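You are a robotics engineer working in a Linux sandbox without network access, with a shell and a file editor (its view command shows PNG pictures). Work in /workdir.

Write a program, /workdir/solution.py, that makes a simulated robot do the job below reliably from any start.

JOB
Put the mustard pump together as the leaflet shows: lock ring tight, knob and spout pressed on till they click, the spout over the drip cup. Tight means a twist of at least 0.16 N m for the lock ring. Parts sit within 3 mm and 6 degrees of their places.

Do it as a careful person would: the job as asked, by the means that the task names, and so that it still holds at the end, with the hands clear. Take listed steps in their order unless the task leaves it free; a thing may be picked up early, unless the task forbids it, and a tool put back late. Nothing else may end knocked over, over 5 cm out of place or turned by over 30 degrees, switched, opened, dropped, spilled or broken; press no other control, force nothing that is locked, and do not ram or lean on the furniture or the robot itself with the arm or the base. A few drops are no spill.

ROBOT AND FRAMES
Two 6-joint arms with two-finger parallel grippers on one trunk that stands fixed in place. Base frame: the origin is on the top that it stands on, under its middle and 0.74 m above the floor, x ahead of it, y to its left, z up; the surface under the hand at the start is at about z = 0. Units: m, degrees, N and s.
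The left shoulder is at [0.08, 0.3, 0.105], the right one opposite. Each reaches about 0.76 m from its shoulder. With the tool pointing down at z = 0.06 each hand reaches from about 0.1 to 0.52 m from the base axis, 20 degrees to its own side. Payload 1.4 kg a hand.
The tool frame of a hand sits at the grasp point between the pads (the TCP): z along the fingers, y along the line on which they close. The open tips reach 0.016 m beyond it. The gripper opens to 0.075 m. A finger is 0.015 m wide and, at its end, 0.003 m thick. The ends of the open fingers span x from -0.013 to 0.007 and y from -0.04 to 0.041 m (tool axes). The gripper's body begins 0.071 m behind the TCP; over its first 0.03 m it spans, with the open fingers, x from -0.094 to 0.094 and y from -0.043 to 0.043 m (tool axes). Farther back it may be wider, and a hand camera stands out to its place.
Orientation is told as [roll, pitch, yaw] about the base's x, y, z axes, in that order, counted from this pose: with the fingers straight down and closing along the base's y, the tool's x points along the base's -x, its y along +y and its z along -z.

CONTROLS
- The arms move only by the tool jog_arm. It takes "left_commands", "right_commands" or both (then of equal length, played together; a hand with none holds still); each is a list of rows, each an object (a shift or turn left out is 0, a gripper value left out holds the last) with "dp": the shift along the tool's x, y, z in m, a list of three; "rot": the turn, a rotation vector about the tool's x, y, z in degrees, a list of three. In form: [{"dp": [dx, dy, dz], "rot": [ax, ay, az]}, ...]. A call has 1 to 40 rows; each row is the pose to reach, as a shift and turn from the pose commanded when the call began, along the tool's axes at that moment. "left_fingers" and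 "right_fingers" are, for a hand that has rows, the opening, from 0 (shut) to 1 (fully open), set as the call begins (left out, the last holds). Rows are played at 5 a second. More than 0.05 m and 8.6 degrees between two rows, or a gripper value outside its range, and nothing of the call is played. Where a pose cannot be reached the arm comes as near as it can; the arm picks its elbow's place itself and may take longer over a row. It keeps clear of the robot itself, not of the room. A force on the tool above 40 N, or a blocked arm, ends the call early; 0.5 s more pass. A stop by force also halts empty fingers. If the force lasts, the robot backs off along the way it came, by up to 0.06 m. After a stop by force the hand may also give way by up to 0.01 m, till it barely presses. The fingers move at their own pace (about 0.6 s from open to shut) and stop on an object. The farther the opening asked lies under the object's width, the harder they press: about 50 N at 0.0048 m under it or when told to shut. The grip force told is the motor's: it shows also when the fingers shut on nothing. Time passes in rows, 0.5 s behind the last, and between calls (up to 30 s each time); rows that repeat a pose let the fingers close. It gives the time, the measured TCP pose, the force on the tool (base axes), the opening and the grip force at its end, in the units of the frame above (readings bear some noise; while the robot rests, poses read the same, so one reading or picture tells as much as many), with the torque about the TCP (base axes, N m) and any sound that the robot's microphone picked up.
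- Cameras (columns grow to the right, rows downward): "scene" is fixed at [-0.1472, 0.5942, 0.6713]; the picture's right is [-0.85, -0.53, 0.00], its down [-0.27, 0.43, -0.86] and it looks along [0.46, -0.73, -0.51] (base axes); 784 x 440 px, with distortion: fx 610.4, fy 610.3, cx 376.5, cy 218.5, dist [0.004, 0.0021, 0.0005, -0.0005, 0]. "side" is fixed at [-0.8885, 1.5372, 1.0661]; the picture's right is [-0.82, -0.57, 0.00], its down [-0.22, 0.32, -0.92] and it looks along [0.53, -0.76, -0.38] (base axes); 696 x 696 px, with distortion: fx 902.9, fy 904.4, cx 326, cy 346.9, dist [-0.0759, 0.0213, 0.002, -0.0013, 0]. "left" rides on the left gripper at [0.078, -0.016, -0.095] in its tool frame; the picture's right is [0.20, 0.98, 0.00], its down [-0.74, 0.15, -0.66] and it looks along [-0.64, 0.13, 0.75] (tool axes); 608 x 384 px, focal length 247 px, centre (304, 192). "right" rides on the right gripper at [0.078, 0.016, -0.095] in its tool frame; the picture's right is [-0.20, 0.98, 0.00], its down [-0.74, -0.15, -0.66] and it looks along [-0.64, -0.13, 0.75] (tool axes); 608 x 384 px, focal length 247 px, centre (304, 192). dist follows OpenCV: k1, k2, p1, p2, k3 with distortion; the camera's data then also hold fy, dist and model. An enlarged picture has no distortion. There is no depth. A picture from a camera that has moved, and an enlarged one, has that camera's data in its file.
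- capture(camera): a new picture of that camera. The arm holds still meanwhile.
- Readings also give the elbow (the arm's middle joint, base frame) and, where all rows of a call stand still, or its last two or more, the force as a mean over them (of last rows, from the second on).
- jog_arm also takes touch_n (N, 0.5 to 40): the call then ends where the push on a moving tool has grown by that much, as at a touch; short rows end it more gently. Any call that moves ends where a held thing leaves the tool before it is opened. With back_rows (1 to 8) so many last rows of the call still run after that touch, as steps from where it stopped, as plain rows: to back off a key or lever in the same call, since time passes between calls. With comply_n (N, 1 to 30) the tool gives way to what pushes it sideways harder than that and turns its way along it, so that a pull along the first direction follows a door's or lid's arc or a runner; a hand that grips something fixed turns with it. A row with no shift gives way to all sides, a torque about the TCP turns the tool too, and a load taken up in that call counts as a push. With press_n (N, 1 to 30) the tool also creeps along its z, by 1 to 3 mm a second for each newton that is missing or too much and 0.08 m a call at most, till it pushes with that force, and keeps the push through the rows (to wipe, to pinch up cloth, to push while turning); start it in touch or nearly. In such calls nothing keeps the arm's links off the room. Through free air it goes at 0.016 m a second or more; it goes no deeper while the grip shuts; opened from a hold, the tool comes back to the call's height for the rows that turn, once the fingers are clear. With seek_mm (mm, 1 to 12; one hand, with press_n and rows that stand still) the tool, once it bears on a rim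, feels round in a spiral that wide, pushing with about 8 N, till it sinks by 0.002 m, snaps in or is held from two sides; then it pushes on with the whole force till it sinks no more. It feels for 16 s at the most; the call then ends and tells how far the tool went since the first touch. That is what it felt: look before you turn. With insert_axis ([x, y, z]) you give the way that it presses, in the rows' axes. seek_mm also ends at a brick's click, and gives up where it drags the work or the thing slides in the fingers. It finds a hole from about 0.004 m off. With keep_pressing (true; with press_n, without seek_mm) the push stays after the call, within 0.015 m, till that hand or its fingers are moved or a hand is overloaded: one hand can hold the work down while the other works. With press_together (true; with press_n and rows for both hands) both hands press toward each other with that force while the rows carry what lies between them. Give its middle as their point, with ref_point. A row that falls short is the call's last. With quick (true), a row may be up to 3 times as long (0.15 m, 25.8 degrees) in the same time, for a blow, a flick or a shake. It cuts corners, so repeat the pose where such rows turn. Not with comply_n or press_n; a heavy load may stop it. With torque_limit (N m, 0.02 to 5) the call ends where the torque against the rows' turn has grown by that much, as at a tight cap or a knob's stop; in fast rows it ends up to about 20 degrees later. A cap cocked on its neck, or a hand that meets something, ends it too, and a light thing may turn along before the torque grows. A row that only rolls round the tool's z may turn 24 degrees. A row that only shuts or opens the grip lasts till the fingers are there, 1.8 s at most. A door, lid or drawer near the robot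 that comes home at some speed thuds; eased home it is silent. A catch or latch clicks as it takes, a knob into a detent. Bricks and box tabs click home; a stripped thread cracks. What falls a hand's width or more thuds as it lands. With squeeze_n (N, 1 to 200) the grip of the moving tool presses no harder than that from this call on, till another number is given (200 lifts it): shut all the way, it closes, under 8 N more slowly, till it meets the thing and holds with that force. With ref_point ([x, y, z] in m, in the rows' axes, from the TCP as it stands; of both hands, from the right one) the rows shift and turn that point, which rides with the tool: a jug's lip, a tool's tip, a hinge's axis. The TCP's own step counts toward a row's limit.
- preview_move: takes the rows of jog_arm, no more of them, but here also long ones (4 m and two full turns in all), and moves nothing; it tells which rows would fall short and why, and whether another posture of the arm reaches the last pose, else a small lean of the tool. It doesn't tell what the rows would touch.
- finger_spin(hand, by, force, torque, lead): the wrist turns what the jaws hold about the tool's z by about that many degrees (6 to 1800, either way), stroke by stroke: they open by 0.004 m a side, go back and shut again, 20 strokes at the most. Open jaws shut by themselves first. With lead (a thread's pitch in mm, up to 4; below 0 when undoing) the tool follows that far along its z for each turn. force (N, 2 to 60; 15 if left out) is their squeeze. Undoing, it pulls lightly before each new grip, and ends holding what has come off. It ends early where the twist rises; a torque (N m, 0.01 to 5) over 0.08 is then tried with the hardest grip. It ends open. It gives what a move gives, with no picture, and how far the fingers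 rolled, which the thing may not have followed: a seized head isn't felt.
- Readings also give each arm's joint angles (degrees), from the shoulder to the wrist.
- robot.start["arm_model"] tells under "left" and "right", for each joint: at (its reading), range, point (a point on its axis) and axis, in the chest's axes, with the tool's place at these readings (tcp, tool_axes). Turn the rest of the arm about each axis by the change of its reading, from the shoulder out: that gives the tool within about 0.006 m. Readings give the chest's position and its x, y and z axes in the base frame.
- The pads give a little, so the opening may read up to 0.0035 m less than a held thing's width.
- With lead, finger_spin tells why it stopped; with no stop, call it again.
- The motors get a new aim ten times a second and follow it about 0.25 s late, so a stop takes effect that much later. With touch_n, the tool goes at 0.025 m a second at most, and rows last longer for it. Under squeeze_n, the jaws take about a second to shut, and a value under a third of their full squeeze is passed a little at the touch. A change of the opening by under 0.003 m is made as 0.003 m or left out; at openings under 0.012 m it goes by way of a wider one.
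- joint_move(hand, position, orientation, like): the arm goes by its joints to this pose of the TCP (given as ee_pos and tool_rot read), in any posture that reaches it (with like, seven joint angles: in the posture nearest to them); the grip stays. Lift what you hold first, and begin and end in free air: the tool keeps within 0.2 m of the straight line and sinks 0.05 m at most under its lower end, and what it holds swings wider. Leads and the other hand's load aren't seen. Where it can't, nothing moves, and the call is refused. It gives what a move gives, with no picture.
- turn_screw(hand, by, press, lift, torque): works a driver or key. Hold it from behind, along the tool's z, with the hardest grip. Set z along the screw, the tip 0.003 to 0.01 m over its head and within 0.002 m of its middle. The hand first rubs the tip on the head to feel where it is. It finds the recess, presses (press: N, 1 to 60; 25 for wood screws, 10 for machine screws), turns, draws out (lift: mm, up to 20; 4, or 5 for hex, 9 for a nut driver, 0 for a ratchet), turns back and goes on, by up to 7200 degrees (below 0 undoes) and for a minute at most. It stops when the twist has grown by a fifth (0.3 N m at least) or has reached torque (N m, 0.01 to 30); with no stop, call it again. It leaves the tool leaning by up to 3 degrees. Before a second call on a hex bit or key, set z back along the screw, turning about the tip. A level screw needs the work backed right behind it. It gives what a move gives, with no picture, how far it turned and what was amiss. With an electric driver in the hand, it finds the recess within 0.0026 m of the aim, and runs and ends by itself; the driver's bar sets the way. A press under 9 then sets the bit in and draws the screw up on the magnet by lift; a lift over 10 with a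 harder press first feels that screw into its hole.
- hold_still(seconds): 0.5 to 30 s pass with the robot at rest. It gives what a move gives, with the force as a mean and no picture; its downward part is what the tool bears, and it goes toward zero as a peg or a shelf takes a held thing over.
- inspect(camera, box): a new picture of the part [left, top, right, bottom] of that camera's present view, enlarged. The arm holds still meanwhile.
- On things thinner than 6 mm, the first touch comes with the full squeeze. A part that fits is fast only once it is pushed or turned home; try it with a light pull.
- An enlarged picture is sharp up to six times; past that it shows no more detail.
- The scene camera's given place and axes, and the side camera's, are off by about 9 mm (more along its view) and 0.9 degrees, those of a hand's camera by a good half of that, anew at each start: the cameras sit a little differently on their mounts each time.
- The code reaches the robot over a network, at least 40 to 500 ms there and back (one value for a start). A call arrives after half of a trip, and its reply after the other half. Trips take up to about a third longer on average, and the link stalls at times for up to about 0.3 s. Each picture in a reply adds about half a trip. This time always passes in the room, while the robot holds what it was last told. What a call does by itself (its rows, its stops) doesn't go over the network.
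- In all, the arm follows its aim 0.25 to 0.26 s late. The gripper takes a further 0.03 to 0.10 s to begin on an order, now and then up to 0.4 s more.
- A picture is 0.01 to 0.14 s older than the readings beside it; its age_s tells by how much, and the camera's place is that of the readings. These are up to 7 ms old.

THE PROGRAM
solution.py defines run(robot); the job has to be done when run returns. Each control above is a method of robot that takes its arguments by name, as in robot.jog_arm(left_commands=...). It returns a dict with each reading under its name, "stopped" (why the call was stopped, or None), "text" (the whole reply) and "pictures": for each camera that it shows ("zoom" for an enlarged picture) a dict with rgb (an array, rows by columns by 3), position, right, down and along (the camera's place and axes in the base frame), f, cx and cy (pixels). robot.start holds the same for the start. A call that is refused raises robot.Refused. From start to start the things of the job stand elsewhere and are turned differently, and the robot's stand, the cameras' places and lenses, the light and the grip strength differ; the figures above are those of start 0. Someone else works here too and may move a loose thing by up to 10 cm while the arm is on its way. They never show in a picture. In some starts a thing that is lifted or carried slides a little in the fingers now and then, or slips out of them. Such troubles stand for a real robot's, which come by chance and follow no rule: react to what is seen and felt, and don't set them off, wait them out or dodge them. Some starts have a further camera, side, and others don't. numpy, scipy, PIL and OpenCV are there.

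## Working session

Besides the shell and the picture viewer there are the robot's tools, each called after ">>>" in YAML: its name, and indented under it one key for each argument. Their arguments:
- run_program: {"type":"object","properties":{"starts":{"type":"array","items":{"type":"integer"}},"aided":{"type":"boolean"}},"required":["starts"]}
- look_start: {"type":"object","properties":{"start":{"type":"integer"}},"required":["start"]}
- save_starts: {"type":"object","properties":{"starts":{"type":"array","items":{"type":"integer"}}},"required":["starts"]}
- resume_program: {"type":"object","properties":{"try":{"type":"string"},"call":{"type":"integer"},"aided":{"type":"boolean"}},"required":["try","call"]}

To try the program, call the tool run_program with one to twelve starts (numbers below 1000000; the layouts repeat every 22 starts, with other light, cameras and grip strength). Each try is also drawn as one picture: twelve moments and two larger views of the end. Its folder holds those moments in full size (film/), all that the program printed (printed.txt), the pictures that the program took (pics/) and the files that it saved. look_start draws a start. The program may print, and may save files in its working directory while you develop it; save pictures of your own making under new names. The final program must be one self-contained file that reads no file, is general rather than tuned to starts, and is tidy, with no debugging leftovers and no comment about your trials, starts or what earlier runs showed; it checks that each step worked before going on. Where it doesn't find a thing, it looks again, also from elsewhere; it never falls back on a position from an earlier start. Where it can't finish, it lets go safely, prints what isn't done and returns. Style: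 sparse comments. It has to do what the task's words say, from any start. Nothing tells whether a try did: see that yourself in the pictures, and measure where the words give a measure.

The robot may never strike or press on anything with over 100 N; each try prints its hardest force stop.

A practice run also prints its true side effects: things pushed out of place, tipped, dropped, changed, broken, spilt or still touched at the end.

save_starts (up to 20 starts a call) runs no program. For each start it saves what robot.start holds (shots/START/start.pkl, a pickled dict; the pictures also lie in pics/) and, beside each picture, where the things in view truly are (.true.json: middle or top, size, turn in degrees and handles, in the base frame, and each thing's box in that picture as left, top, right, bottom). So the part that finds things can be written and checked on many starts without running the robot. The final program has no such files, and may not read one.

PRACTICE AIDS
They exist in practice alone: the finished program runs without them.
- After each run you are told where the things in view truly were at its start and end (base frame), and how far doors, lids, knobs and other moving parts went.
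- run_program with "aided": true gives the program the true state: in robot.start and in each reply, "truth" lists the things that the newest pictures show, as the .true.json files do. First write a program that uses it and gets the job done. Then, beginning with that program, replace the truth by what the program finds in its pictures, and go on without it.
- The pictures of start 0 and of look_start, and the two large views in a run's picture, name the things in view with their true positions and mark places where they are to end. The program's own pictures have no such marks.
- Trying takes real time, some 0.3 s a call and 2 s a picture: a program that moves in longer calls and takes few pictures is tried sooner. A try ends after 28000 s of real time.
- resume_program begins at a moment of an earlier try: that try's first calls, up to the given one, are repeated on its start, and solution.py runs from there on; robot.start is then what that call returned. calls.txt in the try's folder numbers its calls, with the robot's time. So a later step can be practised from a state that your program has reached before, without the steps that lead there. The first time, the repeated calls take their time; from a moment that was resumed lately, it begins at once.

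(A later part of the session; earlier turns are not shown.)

```bash
cd /workdir; mkdir -p tmp; cat > tmp/mont.py <<'E'
import sys, cv2, numpy as np
def mont(files, cols, out, scale=1.0, labels=None):
    ims=[cv2.imread(f) if isinstance(f,str) else f for f in files]
    h=max(i.shape[0] for i in ims); w=max(i.shape[1] for i in ims)
    rows=(len(ims)+cols-1)//cols
    M=np.zeros((rows*h,cols*w,3),np.uint8)
    for k,i in enumerate(ims):
        i=i.copy()
        lab=labels[k] if labels else (files[k][-28:] if isinstance(files[k],str) else str(k))
        cv2.putText(i,lab,(4,14),0,0.45,(0,255,255),1)
        M[k//cols*h:k//cols*h+i.shape[0],k%cols*w:k%cols*w+i.shape[1]]=i
    if scale!=1: M=cv2.resize(M,None,fx=scale,fy=scale,interpolation=cv2.INTER_AREA if scale<1 else cv2.INTER_CUBIC)
    cv2.imwrite(out,M)
if __name__=='__main__':
    mont(sys.argv[4:],int(sys.argv[2]),sys.argv[1],float(sys.argv[3]))
E
python3 tmp/mont.py tmp/m1.png 2 1 shots/{0,1,3,4,5,6}/pics/000_scene.png
python3 tmp/mont.py tmp/m2.png 2 1 shots/{7,8,9,10,11,13}/pics/000_scene.png
python3 tmp/mont.py tmp/m3.png 2 1 shots/{14,15,16,17,18,19,20,21}/pics/000_scene.png
python3 - <<'E'
import json,glob,pickle
for s in [0,1,3,4,5,6,7,8,9,10,11,13,14,15,16,17,18,19,20,21]:
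    t=json.load(open(f'shots/{s}/pics/000_scene.true.json'))['things']
    d=pickle.load(open(f'shots/{s}/start.pkl','rb'))
    print('---',s,d['left_ee_pos'],d['right_ee_pos'],list(d['pictures']),d['chest position'],d['pictures']['scene']['position'])
    for x in t:
        if 'pump' in x['name'] or x['name'] in('drip cup','valve ball','lock ring'):
            print('  ',x['name'],x['centre'],x.get('size'),x.get('yaw'),x.get('tilt'),x.get('foot_top_z'))
    print('   other:',[(x['name'],x['centre'][:2]) for x in t if not('pump' in x['name'] or x['name'] in('drip cup','valve ball','lock ring'))])
E
```

```text
--- 0 [0.3974, 0.2947, 0.1162] [0.1616, -0.5361, 0.1529] ['scene', 'right', 'left', 'side'] [-0.0001, 0.0001, 0.1051] [-0.1472  0.5942  0.6713]
   drip cup [0.52, -0.547, 0.028] [0.042, 0.042, 0.032] 23.0 0 [0.012, 0.044]
   pump lid [0.395, 0.022, 0.029] [0.114, 0.134, 0.034] 61.0 0 [0.012, 0.046]
   pump barrel [0.256, -0.085, 0.076] [0.042, 0.042, 0.128] -9.0 0 [0.012, 0.14]
   valve ball [0.29, -0.37, 0.03] [0.014, 0.014, 0.014] 91.0 1 [0.023, 0.037]
   pump spring [0.39, -0.13, 0.057] [0.022, 0.021, 0.09] -90.0 0 [0.012, 0.102]
   pump plunger [0.429, -0.513, 0.052] [0.023, 0.022, 0.08] 129.0 0 [0.012, 0.092]
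   lock ring [0.255, -0.438, 0.024] [0.056, 0.056, 0.023] -122.0 0 [0.012, 0.035]
   pump knob [0.335, -0.55, 0.028] [0.042, 0.042, 0.031] -51.0 0 [0.012, 0.043]
   pump spout [0.391, -0.375, 0.021] [0.022, 0.082, 0.078] -79.0 95 [0.007, 0.036]
   other: [('red napkin', [0.481, 0.226]), ('blue peg tin', [0.27, 0.29]), ('clothes peg', [0.26, 0.195]), ('green fry carton', [0.37, 0.49]), ('yellow t-shirt', [0.341, -0.732]), ('red fry carton', [0.21, 0.49]), ('pizza box lid flap', [0.285, 0.575])]
--- 1 [0.3981, 0.2951, 0.1196] [0.293, -0.3735, 0.1266] ['scene', 'right', 'left', 'side'] [-0.0, 0.0, 0.105] [-0.4123  0.6528  0.925 ]
   drip cup [0.436, -0.462, 0.028] [0.042, 0.042, 0.032] 138.0 0 [0.012, 0.044]
   pump lid [0.344, 0.044, 0.029] [0.114, 0.134, 0.034] 159.0 0 [0.012, 0.046]
   pump barrel [0.147, -0.104, 0.018] [0.042, 0.042, 0.128] -83.0 87 [-0.015, 0.051]
   valve ball [0.29, -0.32, 0.03] [0.014, 0.014, 0.014] 90.0 0 [0.023, 0.037]
   pump spring [0.39, -0.08, 0.057] [0.022, 0.021, 0.09] -90.0 0 [0.012, 0.102]
   pump plunger [0.487, -0.221, 0.052] [0.023, 0.022, 0.08] -120.0 0 [0.012, 0.092]
   lock ring [0.308, -0.537, 0.012] [0.056, 0.056, 0.023] -2.0 0 [0.0, 0.023]
   pump knob [0.349, -0.461, 0.028] [0.042, 0.042, 0.031] 81.0 0 [0.012, 0.043]
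   pump spout [0.348, -0.4, 0.021] [0.022, 0.082, 0.078] -76.0 95 [0.007, 0.036]
   other: [('red napkin', [0.481, 0.276]), ('blue peg tin', [0.27, 0.34]), ('clothes peg', [0.26, 0.245]), ('mustard well', [0.34, -0.206]), ('blue drying board', [0.375, -0.205]), ('green fry carton', [0.37, 0.54]), ('yellow t-shirt', [0.341, -0.682])]
--- 3 [0.3972, 0.293, 0.1169] [0.3973, -0.2937, 0.1247] ['scene', 'right', 'left', 'side'] [0.0002, 0.0001, 0.1052] [0.1331 0.4948 0.9168]
   drip cup [0.5, -0.265, 0.028] [0.042, 0.042, 0.032] 77.0 0 [0.012, 0.044]
   pump lid [0.461, 0.231, 0.029] [0.114, 0.134, 0.034] -175.0 0 [0.012, 0.046]
   pump barrel [0.191, -0.026, 0.064] [0.042, 0.042, 0.128] -102.0 0 [0.0, 0.128]
   valve ball [0.29, -0.17, 0.03] [0.014, 0.014, 0.014] 90.0 0 [0.023, 0.037]
   pump spring [0.39, 0.07, 0.057] [0.022, 0.021, 0.09] -90.0 0 [0.012, 0.102]
   pump plunger [0.516, -0.147, 0.052] [0.023, 0.022, 0.08] -64.0 0 [0.012, 0.092]
   lock ring [0.202, -0.222, 0.018] [0.056, 0.056, 0.023] 97.0 14 [-0.001, 0.037]
   pump knob [0.469, -0.342, 0.028] [0.042, 0.042, 0.031] 57.0 0 [0.012, 0.043]
   pump spout [0.388, -0.225, 0.051] [0.022, 0.082, 0.078] -90.0 2 [0.011, 0.092]
   pump leaflet [0.648, -0.018, 0.133] [0.42, 0.193, 0.265] -90.0 0 [0.0, 0.265]
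   other: [('red napkin', [0.481, 0.426]), ('clothes peg', [0.26, 0.395]), ('mustard well', [0.34, -0.055]), ('blue peg tin', [0.27, 0.49]), ('yellow t-shirt', [0.341, -0.532]), ('blue drying board', [0.375, -0.055])]
--- 4 [0.3968, 0.2949, 0.1218] [0.1583, -0.5384, 0.1279] ['scene', 'right', 'left', 'side'] [-0.0, 0.0, 0.1049] [-0.183   0.4529  0.8287]
   drip cup [0.307, -0.457, 0.028] [0.042, 0.042, 0.032] 60.0 0 [0.012, 0.044]
   pump lid [0.311, 0.02, 0.029] [0.114, 0.134, 0.034] 90.0 0 [0.012, 0.046]
   pump barrel [0.178, -0.083, 0.076] [0.042, 0.042, 0.128] 45.0 0 [0.012, 0.14]
   valve ball [0.24, -0.32, 0.03] [0.014, 0.014, 0.014] 90.0 15 [0.021, 0.039]
   pump spring [0.34, -0.08, 0.057] [0.022, 0.021, 0.09] -90.0 0 [0.012, 0.102]
   pump plunger [0.462, -0.361, 0.052] [0.023, 0.022, 0.08] 38.0 0 [0.012, 0.092]
   lock ring [0.232, -0.462, 0.024] [0.056, 0.056, 0.023] 103.0 0 [0.012, 0.035]
   pump knob [0.381, -0.589, 0.016] [0.042, 0.042, 0.031] -144.0 180 [0.0, 0.031]
   pump spout [0.316, -0.314, 0.021] [0.022, 0.082, 0.078] -76.0 95 [0.007, 0.036]
   other: [('red napkin', [0.431, 0.276]), ('yellow t-shirt', [0.291, -0.682]), ('blue peg tin', [0.22, 0.34]), ('clothes peg', [0.21, 0.245]), ('green fry carton', [0.32, 0.54]), ('red fry carton', [0.16, 0.54]), ('mustard well', [0.29, -0.205])]
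--- 5 [0.3969, 0.295, 0.124] [0.1582, -0.5377, 0.1291] ['scene', 'right', 'left', 'side'] [-0.0002, -0.0002, 0.1049] [-0.1406  0.5023  1.2296]
   drip cup [0.327, -0.351, 0.028] [0.042, 0.042, 0.032] 124.0 0 [0.012, 0.044]
   pump lid [0.396, 0.05, 0.029] [0.114, 0.134, 0.034] -80.0 0 [0.012, 0.046]
   pump barrel [0.248, -0.008, 0.076] [0.042, 0.042, 0.128] -7.0 0 [0.012, 0.14]
   valve ball [0.24, -0.32, 0.03] [0.014, 0.014, 0.014] 90.0 15 [0.021, 0.039]
   pump spring [0.34, -0.08, 0.057] [0.022, 0.021, 0.09] -90.0 0 [0.012, 0.102]
   pump plunger [0.46, -0.495, 0.052] [0.023, 0.022, 0.08] 12.0 0 [0.012, 0.092]
   lock ring [0.226, -0.461, 0.024] [0.056, 0.056, 0.023] 42.0 0 [0.012, 0.035]
   pump knob [0.331, -0.49, 0.028] [0.042, 0.042, 0.031] 76.0 0 [0.012, 0.043]
   pump spout [0.475, -0.346, 0.019] [0.022, 0.082, 0.078] 0.0 111 [-0.009, 0.047]
   other: [('red napkin', [0.431, 0.276]), ('blue peg tin', [0.22, 0.34]), ('yellow t-shirt', [0.291, -0.682]), ('green fry carton', [0.32, 0.54]), ('red fry carton', [0.16, 0.54]), ('mustard well', [0.29, -0.205]), ('blue drying board', [0.325, -0.205])]
--- 6 [0.3981, 0.2941, 0.1172] [0.3978, -0.2942, 0.1254] ['scene', 'right', 'left', 'side'] [-0.0, -0.0, 0.1052] [-0.1899  0.3767  0.8793]
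   drip cup [0.461, -0.355, 0.028] [0.042, 0.042, 0.032] -54.0 0 [0.012, 0.044]
   pump lid [0.483, 0.078, 0.029] [0.114, 0.134, 0.034] 177.0 0 [0.012, 0.046]
   pump barrel [0.192, -0.028, 0.064] [0.042, 0.042, 0.128] -69.0 0 [0.0, 0.128]
   valve ball [0.29, -0.27, 0.03] [0.014, 0.014, 0.014] 90.0 0 [0.023, 0.037]
   pump spring [0.39, -0.03, 0.057] [0.022, 0.021, 0.09] -90.0 0 [0.012, 0.102]
   pump plunger [0.561, -0.026, 0.034] [0.023, 0.022, 0.08] -49.0 46 [-0.005, 0.074]
   lock ring [0.268, -0.441, 0.024] [0.056, 0.056, 0.023] -177.0 0 [0.012, 0.035]
   pump knob [0.523, -0.278, 0.028] [0.042, 0.042, 0.031] 2.0 0 [0.012, 0.043]
   pump spout [0.491, -0.442, 0.019] [0.022, 0.082, 0.078] -56.0 90 [0.008, 0.03]
   pump leaflet [0.661, -0.159, 0.133] [0.42, 0.193, 0.265] -89.0 0 [0.0, 0.265]
   other: [('red napkin', [0.481, 0.326]), ('mustard well', [0.34, -0.155]), ('clothes peg', [0.26, 0.295]), ('blue drying board', [0.375, -0.155]), ('blue peg tin', [0.27, 0.39]), ('green fry carton', [0.37, 0.59])]
--- 7 [0.3972, 0.2938, 0.1176] [0.3975, -0.2946, 0.125] ['scene', 'right', 'left', 'side'] [-0.0001, -0.0, 0.1049] [0.675  0.8624 1.5142]
   drip cup [0.477, -0.441, 0.028] [0.042, 0.042, 0.032] -61.0 0 [0.012, 0.044]
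   pump lid [0.463, 0.118, 0.029] [0.114, 0.134, 0.034] -19.0 0 [0.012, 0.046]
   pump barrel [0.305, 0.049, 0.076] [0.042, 0.042, 0.128] 117.0 0 [0.012, 0.14]
   valve ball [0.29, -0.27, 0.03] [0.014, 0.014, 0.014] 90.0 0 [0.023, 0.037]
   pump spring [0.39, -0.03, 0.057] [0.022, 0.021, 0.09] -90.0 0 [0.012, 0.102]
   pump plunger [0.505, -0.177, 0.052] [0.023, 0.022, 0.08] -90.0 0 [0.012, 0.092]
   lock ring [0.254, -0.335, 0.024] [0.056, 0.056, 0.023] -7.0 0 [0.012, 0.035]
   pump knob [0.37, -0.41, 0.028] [0.042, 0.042, 0.031] -90.0 0 [0.012, 0.043]
   pump spout [0.494, -0.33, 0.021] [0.022, 0.082, 0.078] -16.0 95 [0.007, 0.036]
   pump leaflet [0.659, -0.151, 0.133] [0.42, 0.193, 0.265] -90.0 0 [0.0, 0.265]
   other: [('red napkin', [0.481, 0.326]), ('mustard well', [0.34, -0.155]), ('clothes peg', [0.26, 0.295]), ('blue drying board', [0.375, -0.155]), ('blue peg tin', [0.27, 0.39]), ('green fry carton', [0.37, 0.59])]
--- 8 [0.3981, 0.2945, 0.1191] [0.293, -0.374, 0.1265] ['scene', 'right', 'left', 'side'] [-0.0, 0.0001, 0.105] [0.4643 0.5633 0.8211]
   drip cup [0.5, -0.253, 0.028] [0.042, 0.042, 0.032] 50.0 0 [0.012, 0.044]
   pump lid [0.474, 0.06, 0.029] [0.114, 0.134, 0.034] 174.0 0 [0.012, 0.046]
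   pump barrel [0.244, -0.065, 0.076] [0.042, 0.042, 0.128] -144.0 0 [0.012, 0.14]
   valve ball [0.29, -0.32, 0.03] [0.014, 0.014, 0.014] 90.0 0 [0.023, 0.037]
   pump spring [0.39, -0.08, 0.057] [0.022, 0.021, 0.09] -90.0 0 [0.012, 0.102]
   pump plunger [0.506, -0.386, 0.052] [0.023, 0.022, 0.08] 144.0 0 [0.012, 0.092]
   lock ring [0.24, -0.385, 0.024] [0.056, 0.056, 0.023] 164.0 0 [0.012, 0.035]
   pump knob [0.467, -0.467, 0.028] [0.042, 0.042, 0.031] -142.0 0 [0.012, 0.043]
   pump spout [0.361, -0.442, 0.021] [0.022, 0.082, 0.078] -105.0 95 [0.007, 0.036]
   other: [('red napkin', [0.481, 0.276]), ('blue peg tin', [0.27, 0.34]), ('clothes peg', [0.26, 0.245]), ('mustard well', [0.34, -0.207]), ('blue drying board', [0.375, -0.205]), ('green fry carton', [0.37, 0.54]), ('yellow t-shirt', [0.341, -0.682])]
--- 9 [0.3986, 0.2943, 0.1314] [0.4, -0.295, 0.1283] ['scene', 'right', 'left', 'side'] [0.0002, -0.0001, 0.105] [-0.1166  0.4469  0.8425]
   drip cup [0.472, -0.321, 0.028] [0.042, 0.042, 0.032] 80.0 0 [0.012, 0.044]
   pump lid [0.343, 0.032, 0.029] [0.114, 0.134, 0.034] 89.0 0 [0.012, 0.046]
   pump barrel [0.288, -0.095, 0.076] [0.042, 0.042, 0.128] -46.0 0 [0.012, 0.14]
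   valve ball [0.24, -0.32, 0.03] [0.014, 0.014, 0.014] 90.0 15 [0.021, 0.039]
   pump spring [0.34, -0.08, 0.057] [0.022, 0.021, 0.09] -90.0 0 [0.012, 0.102]
   pump plunger [0.449, -0.259, 0.052] [0.023, 0.022, 0.08] -85.0 0 [0.012, 0.092]
   lock ring [0.25, -0.53, 0.018] [0.056, 0.056, 0.023] 111.0 14 [-0.002, 0.037]
   pump knob [0.279, -0.438, 0.028] [0.042, 0.042, 0.031] -59.0 0 [0.012, 0.043]
   pump spout [0.434, -0.511, 0.016] [0.022, 0.082, 0.078] -81.0 108 [-0.007, 0.039]
   pump leaflet [0.615, -0.197, 0.133] [0.42, 0.193, 0.265] -90.0 0 [0.0, 0.265]
   other: [('red napkin', [0.431, 0.276]), ('mustard well', [0.29, -0.205]), ('blue drying board', [0.325, -0.205]), ('blue peg tin', [0.22, 0.34]), ('clothes peg', [0.21, 0.245]), ('green fry carton', [0.32, 0.54])]
--- 10 [0.3976, 0.2942, 0.127] [0.3997, -0.2994, 0.1202] ['scene', 'right', 'left', 'side'] [-0.0001, -0.0001, 0.1049] [-0.2274  0.5553  0.7295]
   drip cup [0.403, -0.399, 0.028] [0.042, 0.042, 0.032] -108.0 0 [0.012, 0.044]
   pump lid [0.38, 0.051, 0.029] [0.114, 0.134, 0.034] -85.0 0 [0.012, 0.046]
   pump barrel [0.088, -0.065, 0.018] [0.042, 0.042, 0.128] -84.0 87 [-0.011, 0.046]
   valve ball [0.24, -0.32, 0.03] [0.014, 0.014, 0.014] 90.0 15 [0.021, 0.039]
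   pump spring [0.34, -0.08, 0.057] [0.022, 0.021, 0.09] -90.0 0 [0.012, 0.102]
   pump plunger [0.459, -0.566, 0.01] [0.023, 0.022, 0.08] -6.0 96 [-0.01, 0.029]
   lock ring [0.268, -0.514, 0.021] [0.056, 0.056, 0.023] 149.0 21 [-0.004, 0.046]
   pump knob [0.467, -0.334, 0.028] [0.042, 0.042, 0.031] 104.0 0 [0.012, 0.043]
   pump spout [0.333, -0.325, 0.021] [0.022, 0.082, 0.078] 103.0 95 [0.007, 0.036]
   pump leaflet [0.61, -0.205, 0.133] [0.42, 0.193, 0.265] -90.0 0 [0.0, 0.265]
   other: [('red napkin', [0.431, 0.276]), ('mustard well', [0.29, -0.205]), ('blue drying board', [0.325, -0.205]), ('blue peg tin', [0.22, 0.34]), ('clothes peg', [0.21, 0.245]), ('green fry carton', [0.32, 0.54])]
--- 11 [0.3975, 0.2945, 0.1195] [0.293, -0.3742, 0.1266] ['scene', 'right', 'left', 'side'] [-0.0001, -0.0001, 0.105] [-0.3849  0.9068  1.3806]
   drip cup [0.369, -0.346, 0.028] [0.042, 0.042, 0.032] -22.0 0 [0.012, 0.044]
   pump lid [0.458, 0.055, 0.029] [0.114, 0.134, 0.034] -99.0 0 [0.012, 0.046]
   pump barrel [0.297, -0.036, 0.076] [0.042, 0.042, 0.128] -107.0 0 [0.012, 0.14]
   valve ball [0.29, -0.32, 0.03] [0.014, 0.014, 0.014] 90.0 0 [0.023, 0.037]
   pump spring [0.39, -0.08, 0.057] [0.022, 0.021, 0.09] -90.0 0 [0.012, 0.102]
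   pump plunger [0.503, -0.055, 0.052] [0.023, 0.022, 0.08] -145.0 0 [0.012, 0.092]
   lock ring [0.217, -0.352, 0.021] [0.056, 0.056, 0.023] -81.0 22 [-0.002, 0.044]
   pump knob [0.503, -0.364, 0.028] [0.042, 0.042, 0.031] -71.0 0 [0.012, 0.043]
   pump spout [0.528, -0.179, 0.016] [0.022, 0.082, 0.078] 11.0 106 [-0.008, 0.04]
   other: [('red napkin', [0.481, 0.276]), ('blue peg tin', [0.27, 0.34]), ('clothes peg', [0.26, 0.245]), ('mustard well', [0.34, -0.206]), ('blue drying board', [0.375, -0.205]), ('green fry carton', [0.37, 0.54]), ('yellow t-shirt', [0.341, -0.682])]
--- 13 [0.3977, 0.2943, 0.12] [0.1607, -0.5478, 0.1255] ['scene', 'right', 'left', 'side'] [-0.0001, 0.0001, 0.1049] [-0.4482  0.5334  1.0567]
   drip cup [0.446, -0.484, 0.028] [0.042, 0.042, 0.032] -54.0 0 [0.012, 0.044]
   pump lid [0.383, 0.036, 0.029] [0.114, 0.134, 0.034] -2.0 0 [0.012, 0.046]
   pump barrel [0.242, -0.005, 0.076] [0.042, 0.042, 0.128] -34.0 0 [0.012, 0.14]
   valve ball [0.29, -0.32, 0.03] [0.014, 0.014, 0.014] 90.0 0 [0.023, 0.037]
   pump spring [0.39, -0.08, 0.057] [0.022, 0.021, 0.09] -90.0 0 [0.012, 0.102]
   pump plunger [0.371, -0.395, 0.052] [0.023, 0.022, 0.08] 107.0 0 [0.012, 0.092]
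   lock ring [0.204, -0.377, 0.018] [0.056, 0.056, 0.023] -34.0 15 [-0.003, 0.039]
   pump knob [0.44, -0.399, 0.028] [0.042, 0.042, 0.031] -118.0 0 [0.012, 0.043]
   pump spout [0.523, -0.448, 0.02] [0.022, 0.082, 0.078] 0.0 117 [-0.008, 0.049]
   other: [('red napkin', [0.481, 0.276]), ('blue peg tin', [0.27, 0.34]), ('clothes peg', [0.26, 0.245]), ('yellow t-shirt', [0.341, -0.682]), ('green fry carton', [0.37, 0.54]), ('red fry carton', [0.21, 0.54]), ('pizza box lid flap', [0.285, 0.625])]
--- 14 [0.3968, 0.294, 0.1171] [0.3976, -0.2948, 0.1247] ['scene', 'right', 'left', 'side'] [0.0001, -0.0001, 0.105] [-0.2762  0.4192  0.6745]
   drip cup [0.497, -0.378, 0.028] [0.042, 0.042, 0.032] -5.0 0 [0.012, 0.044]
   pump lid [0.452, 0.085, 0.029] [0.114, 0.134, 0.034] 9.0 0 [0.012, 0.046]
   pump barrel [0.147, -0.034, 0.018] [0.042, 0.042, 0.128] -52.0 87 [-0.007, 0.044]
   valve ball [0.29, -0.27, 0.03] [0.014, 0.014, 0.014] 90.0 0 [0.023, 0.037]
   pump spring [0.39, -0.03, 0.057] [0.022, 0.021, 0.09] -90.0 0 [0.012, 0.102]
   pump plunger [0.429, -0.05, 0.052] [0.023, 0.022, 0.08] 38.0 0 [0.012, 0.092]
   lock ring [0.298, -0.477, 0.018] [0.056, 0.056, 0.023] -34.0 14 [-0.003, 0.039]
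   pump knob [0.408, -0.394, 0.028] [0.042, 0.042, 0.031] -115.0 0 [0.012, 0.043]
   pump spout [0.388, -0.325, 0.051] [0.022, 0.082, 0.078] -90.0 2 [0.011, 0.092]
   pump leaflet [0.648, -0.157, 0.133] [0.42, 0.193, 0.265] -90.0 0 [0.0, 0.265]
   other: [('red napkin', [0.481, 0.326]), ('mustard well', [0.34, -0.155]), ('clothes peg', [0.26, 0.295]), ('blue drying board', [0.375, -0.155]), ('blue peg tin', [0.27, 0.39]), ('green fry carton', [0.37, 0.59])]
--- 15 [0.3975, 0.294, 0.1208] [0.1581, -0.5382, 0.129] ['scene', 'right', 'left', 'side'] [0.0001, -0.0, 0.105] [-0.0118  0.3686  1.0205]
   drip cup [0.445, -0.365, 0.028] [0.042, 0.042, 0.032] -44.0 0 [0.012, 0.044]
   pump lid [0.345, 0.037, 0.029] [0.114, 0.134, 0.034] 165.0 0 [0.012, 0.046]
   pump barrel [0.152, -0.066, 0.064] [0.042, 0.042, 0.128] -124.0 0 [0.0, 0.128]
   valve ball [0.24, -0.32, 0.03] [0.014, 0.014, 0.014] 90.0 14 [0.021, 0.039]
   pump spring [0.34, -0.08, 0.057] [0.022, 0.021, 0.09] -90.0 0 [0.012, 0.102]
   pump plunger [0.354, -0.416, 0.052] [0.023, 0.022, 0.08] -159.0 0 [0.012, 0.092]
   lock ring [0.189, -0.394, 0.024] [0.056, 0.056, 0.023] 26.0 0 [0.012, 0.035]
   pump knob [0.444, -0.588, 0.016] [0.042, 0.042, 0.031] 99.0 180 [0.0, 0.031]
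   pump spout [0.338, -0.375, 0.051] [0.022, 0.082, 0.078] -90.0 2 [0.011, 0.092]
   other: [('red napkin', [0.431, 0.276]), ('blue peg tin', [0.22, 0.34]), ('yellow t-shirt', [0.291, -0.682]), ('green fry carton', [0.32, 0.54]), ('red fry carton', [0.16, 0.54]), ('mustard well', [0.29, -0.205]), ('blue drying board', [0.325, -0.205])]
--- 16 [0.3972, 0.2938, 0.1064] [0.3982, -0.2946, 0.126] ['scene', 'right', 'left', 'side'] [-0.0, 0.0001, 0.1051] [-0.4459  0.6397  0.9395]
   drip cup [0.436, -0.447, 0.028] [0.042, 0.042, 0.032] -142.0 0 [0.012, 0.044]
   pump lid [0.437, 0.055, 0.029] [0.114, 0.134, 0.034] -90.0 0 [0.012, 0.046]
   pump barrel [0.26, 0.051, 0.076] [0.042, 0.042, 0.128] 116.0 0 [0.012, 0.14]
   valve ball [0.29, -0.27, 0.03] [0.014, 0.014, 0.014] 90.0 0 [0.023, 0.037]
   pump spring [0.39, -0.03, 0.057] [0.022, 0.021, 0.09] -90.0 0 [0.012, 0.102]
   pump plunger [0.483, -0.193, 0.052] [0.023, 0.022, 0.08] 67.0 0 [0.012, 0.092]
   lock ring [0.214, -0.344, 0.02] [0.056, 0.056, 0.023] 101.0 20 [-0.002, 0.042]
   pump knob [0.449, -0.325, 0.028] [0.042, 0.042, 0.031] 104.0 2 [0.012, 0.044]
   pump spout [0.357, -0.337, 0.021] [0.022, 0.082, 0.078] -28.0 95 [0.007, 0.036]
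   pump leaflet [0.656, -0.151, 0.133] [0.42, 0.193, 0.265] -90.0 0 [0.0, 0.265]
   other: [('red napkin', [0.481, 0.326]), ('mustard well', [0.34, -0.155]), ('clothes peg', [0.26, 0.295]), ('blue drying board', [0.375, -0.155]), ('blue peg tin', [0.27, 0.39]), ('green fry carton', [0.37, 0.59])]
--- 17 [0.3975, 0.2935, 0.117] [0.3981, -0.2948, 0.1245] ['scene', 'right', 'left', 'side'] [0.0, -0.0001, 0.105] [ 0.4038 -0.1797  1.0868]
   drip cup [0.511, -0.218, 0.028] [0.042, 0.042, 0.032] -55.0 0 [0.012, 0.044]
   pump lid [0.48, 0.145, 0.026] [0.114, 0.134, 0.034] 91.0 8 [-0.002, 0.054]
   pump barrel [0.161, 0.091, 0.018] [0.042, 0.042, 0.128] 69.0 87 [-0.015, 0.05]
   valve ball [0.29, -0.27, 0.03] [0.014, 0.014, 0.014] 90.0 0 [0.023, 0.037]
   pump spring [0.39, -0.03, 0.057] [0.022, 0.021, 0.09] -90.0 0 [0.012, 0.102]
   pump plunger [0.565, -0.101, 0.035] [0.023, 0.022, 0.08] -128.0 45 [-0.005, 0.074]
   lock ring [0.323, -0.484, 0.012] [0.056, 0.056, 0.023] 34.0 0 [0.0, 0.023]
   pump knob [0.483, -0.36, 0.028] [0.042, 0.042, 0.031] -63.0 0 [0.012, 0.043]
   pump spout [0.41, -0.277, 0.021] [0.022, 0.082, 0.078] 26.0 95 [0.007, 0.036]
   pump leaflet [0.664, -0.188, 0.133] [0.42, 0.193, 0.265] -89.0 0 [0.0, 0.265]
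   other: [('red napkin', [0.481, 0.326]), ('mustard well', [0.34, -0.155]), ('clothes peg', [0.26, 0.295]), ('blue drying board', [0.375, -0.155]), ('blue peg tin', [0.27, 0.39]), ('green fry carton', [0.37, 0.59])]
--- 18 [0.3977, 0.2948, 0.1235] [0.1586, -0.5374, 0.1292] ['scene', 'right', 'left', 'side'] [-0.0001, 0.0002, 0.1051] [-0.3515  0.7595  1.493 ]
   drip cup [0.391, -0.31, 0.028] [0.042, 0.042, 0.032] -108.0 0 [0.012, 0.044]
   pump lid [0.373, 0.069, 0.029] [0.114, 0.134, 0.034] -54.0 0 [0.012, 0.046]
   pump barrel [0.194, -0.011, 0.076] [0.042, 0.042, 0.128] 136.0 0 [0.012, 0.14]
   valve ball [0.24, -0.32, 0.03] [0.014, 0.014, 0.014] 90.0 15 [0.021, 0.039]
   pump spring [0.34, -0.08, 0.057] [0.022, 0.021, 0.09] -90.0 0 [0.012, 0.102]
   pump plunger [0.444, -0.056, 0.052] [0.023, 0.022, 0.08] -147.0 0 [0.012, 0.092]
   lock ring [0.153, -0.409, 0.018] [0.056, 0.056, 0.023] 33.0 14 [-0.003, 0.039]
   pump knob [0.285, -0.496, 0.028] [0.042, 0.042, 0.031] -68.0 0 [0.012, 0.043]
   pump spout [0.297, -0.413, 0.021] [0.022, 0.082, 0.078] -66.0 95 [0.007, 0.036]
   other: [('red napkin', [0.431, 0.276]), ('blue peg tin', [0.22, 0.34]), ('yellow t-shirt', [0.291, -0.682]), ('clothes peg', [0.21, 0.245]), ('green fry carton', [0.32, 0.54]), ('red fry carton', [0.16, 0.54]), ('mustard well', [0.29, -0.205])]
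--- 19 [0.3964, 0.2946, 0.1201] [0.293, -0.3733, 0.1264] ['scene', 'right', 'left', 'side'] [0.0, -0.0, 0.1051] [-0.0042  0.3272  0.9293]
   drip cup [0.509, -0.401, 0.028] [0.042, 0.042, 0.032] -115.0 0 [0.012, 0.044]
   pump lid [0.38, 0.026, 0.029] [0.114, 0.134, 0.034] 59.0 0 [0.012, 0.046]
   pump barrel [0.235, -0.078, 0.076] [0.042, 0.042, 0.128] 140.0 0 [0.012, 0.14]
   valve ball [0.29, -0.32, 0.03] [0.014, 0.014, 0.014] 90.0 0 [0.023, 0.037]
   pump spring [0.39, -0.08, 0.057] [0.022, 0.021, 0.09] -90.0 0 [0.012, 0.102]
   pump plunger [0.524, -0.17, 0.052] [0.023, 0.022, 0.08] -106.0 0 [0.012, 0.092]
   lock ring [0.216, -0.334, 0.021] [0.056, 0.056, 0.023] 101.0 21 [-0.002, 0.043]
   pump knob [0.326, -0.495, 0.028] [0.042, 0.042, 0.031] -46.0 0 [0.012, 0.043]
   pump spout [0.487, -0.12, 0.021] [0.022, 0.082, 0.078] -142.0 95 [0.007, 0.036]
   other: [('red napkin', [0.481, 0.276]), ('blue peg tin', [0.27, 0.34]), ('clothes peg', [0.26, 0.245]), ('mustard well', [0.34, -0.206]), ('blue drying board', [0.375, -0.205]), ('green fry carton', [0.37, 0.54]), ('yellow t-shirt', [0.341, -0.682])]
--- 20 [0.3973, 0.2941, 0.1129] [0.3985, -0.2953, 0.1242] ['scene', 'right', 'left', 'side'] [-0.0001, -0.0001, 0.1051] [-0.0096  0.5844  1.1778]
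   drip cup [0.504, -0.308, 0.028] [0.042, 0.042, 0.032] 34.0 0 [0.012, 0.044]
   pump lid [0.464, 0.144, 0.029] [0.114, 0.134, 0.034] 156.0 0 [0.012, 0.046]
   pump barrel [0.31, 0.076, 0.076] [0.042, 0.042, 0.128] -174.0 0 [0.012, 0.14]
   valve ball [0.29, -0.22, 0.03] [0.014, 0.014, 0.014] 90.0 0 [0.023, 0.037]
   pump spring [0.39, 0.02, 0.057] [0.022, 0.021, 0.09] -90.0 0 [0.012, 0.102]
   pump plunger [0.49, -0.11, 0.052] [0.023, 0.022, 0.08] -103.0 0 [0.012, 0.092]
   lock ring [0.263, -0.383, 0.024] [0.056, 0.056, 0.023] 109.0 0 [0.012, 0.035]
   pump knob [0.389, -0.42, 0.018] [0.042, 0.042, 0.031] -25.0 65 [-0.015, 0.052]
   pump spout [0.407, -0.27, 0.021] [0.022, 0.082, 0.078] -54.0 95 [0.007, 0.036]
   pump leaflet [0.66, -0.105, 0.133] [0.42, 0.193, 0.265] -90.0 0 [0.0, 0.265]
   other: [('red napkin', [0.481, 0.376]), ('clothes peg', [0.26, 0.345]), ('mustard well', [0.34, -0.105]), ('blue peg tin', [0.27, 0.44]), ('blue drying board', [0.375, -0.105]), ('yellow t-shirt', [0.341, -0.582])]
--- 21 [0.3977, 0.2937, 0.1193] [0.2924, -0.3733, 0.1264] ['scene', 'right', 'left', 'side'] [-0.0, -0.0, 0.105] [0.0591 0.3989 0.9014]
   drip cup [0.371, -0.423, 0.028] [0.042, 0.042, 0.032] 11.0 0 [0.012, 0.044]
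   pump lid [0.45, 0.042, 0.029] [0.114, 0.134, 0.034] 57.0 0 [0.012, 0.046]
   pump barrel [0.138, -0.069, 0.018] [0.042, 0.042, 0.128] 90.0 87 [-0.014, 0.051]
   valve ball [0.29, -0.32, 0.03] [0.014, 0.014, 0.014] 90.0 0 [0.023, 0.037]
   pump spring [0.39, -0.08, 0.057] [0.022, 0.021, 0.09] -90.0 0 [0.012, 0.102]
   pump plunger [0.511, -0.124, 0.052] [0.023, 0.022, 0.08] -75.0 0 [0.012, 0.092]
   lock ring [0.272, -0.517, 0.02] [0.056, 0.056, 0.023] -33.0 19 [-0.004, 0.043]
   pump knob [0.356, -0.497, 0.028] [0.042, 0.042, 0.031] 94.0 0 [0.012, 0.043]
   pump spout [0.411, -0.326, 0.021] [0.022, 0.082, 0.078] -107.0 95 [0.007, 0.036]
   other: [('red napkin', [0.481, 0.276]), ('blue peg tin', [0.27, 0.34]), ('clothes peg', [0.26, 0.245]), ('mustard well', [0.34, -0.205]), ('blue drying board', [0.375, -0.205]), ('green fry carton', [0.37, 0.54]), ('yellow t-shirt', [0.341, -0.682])]
```

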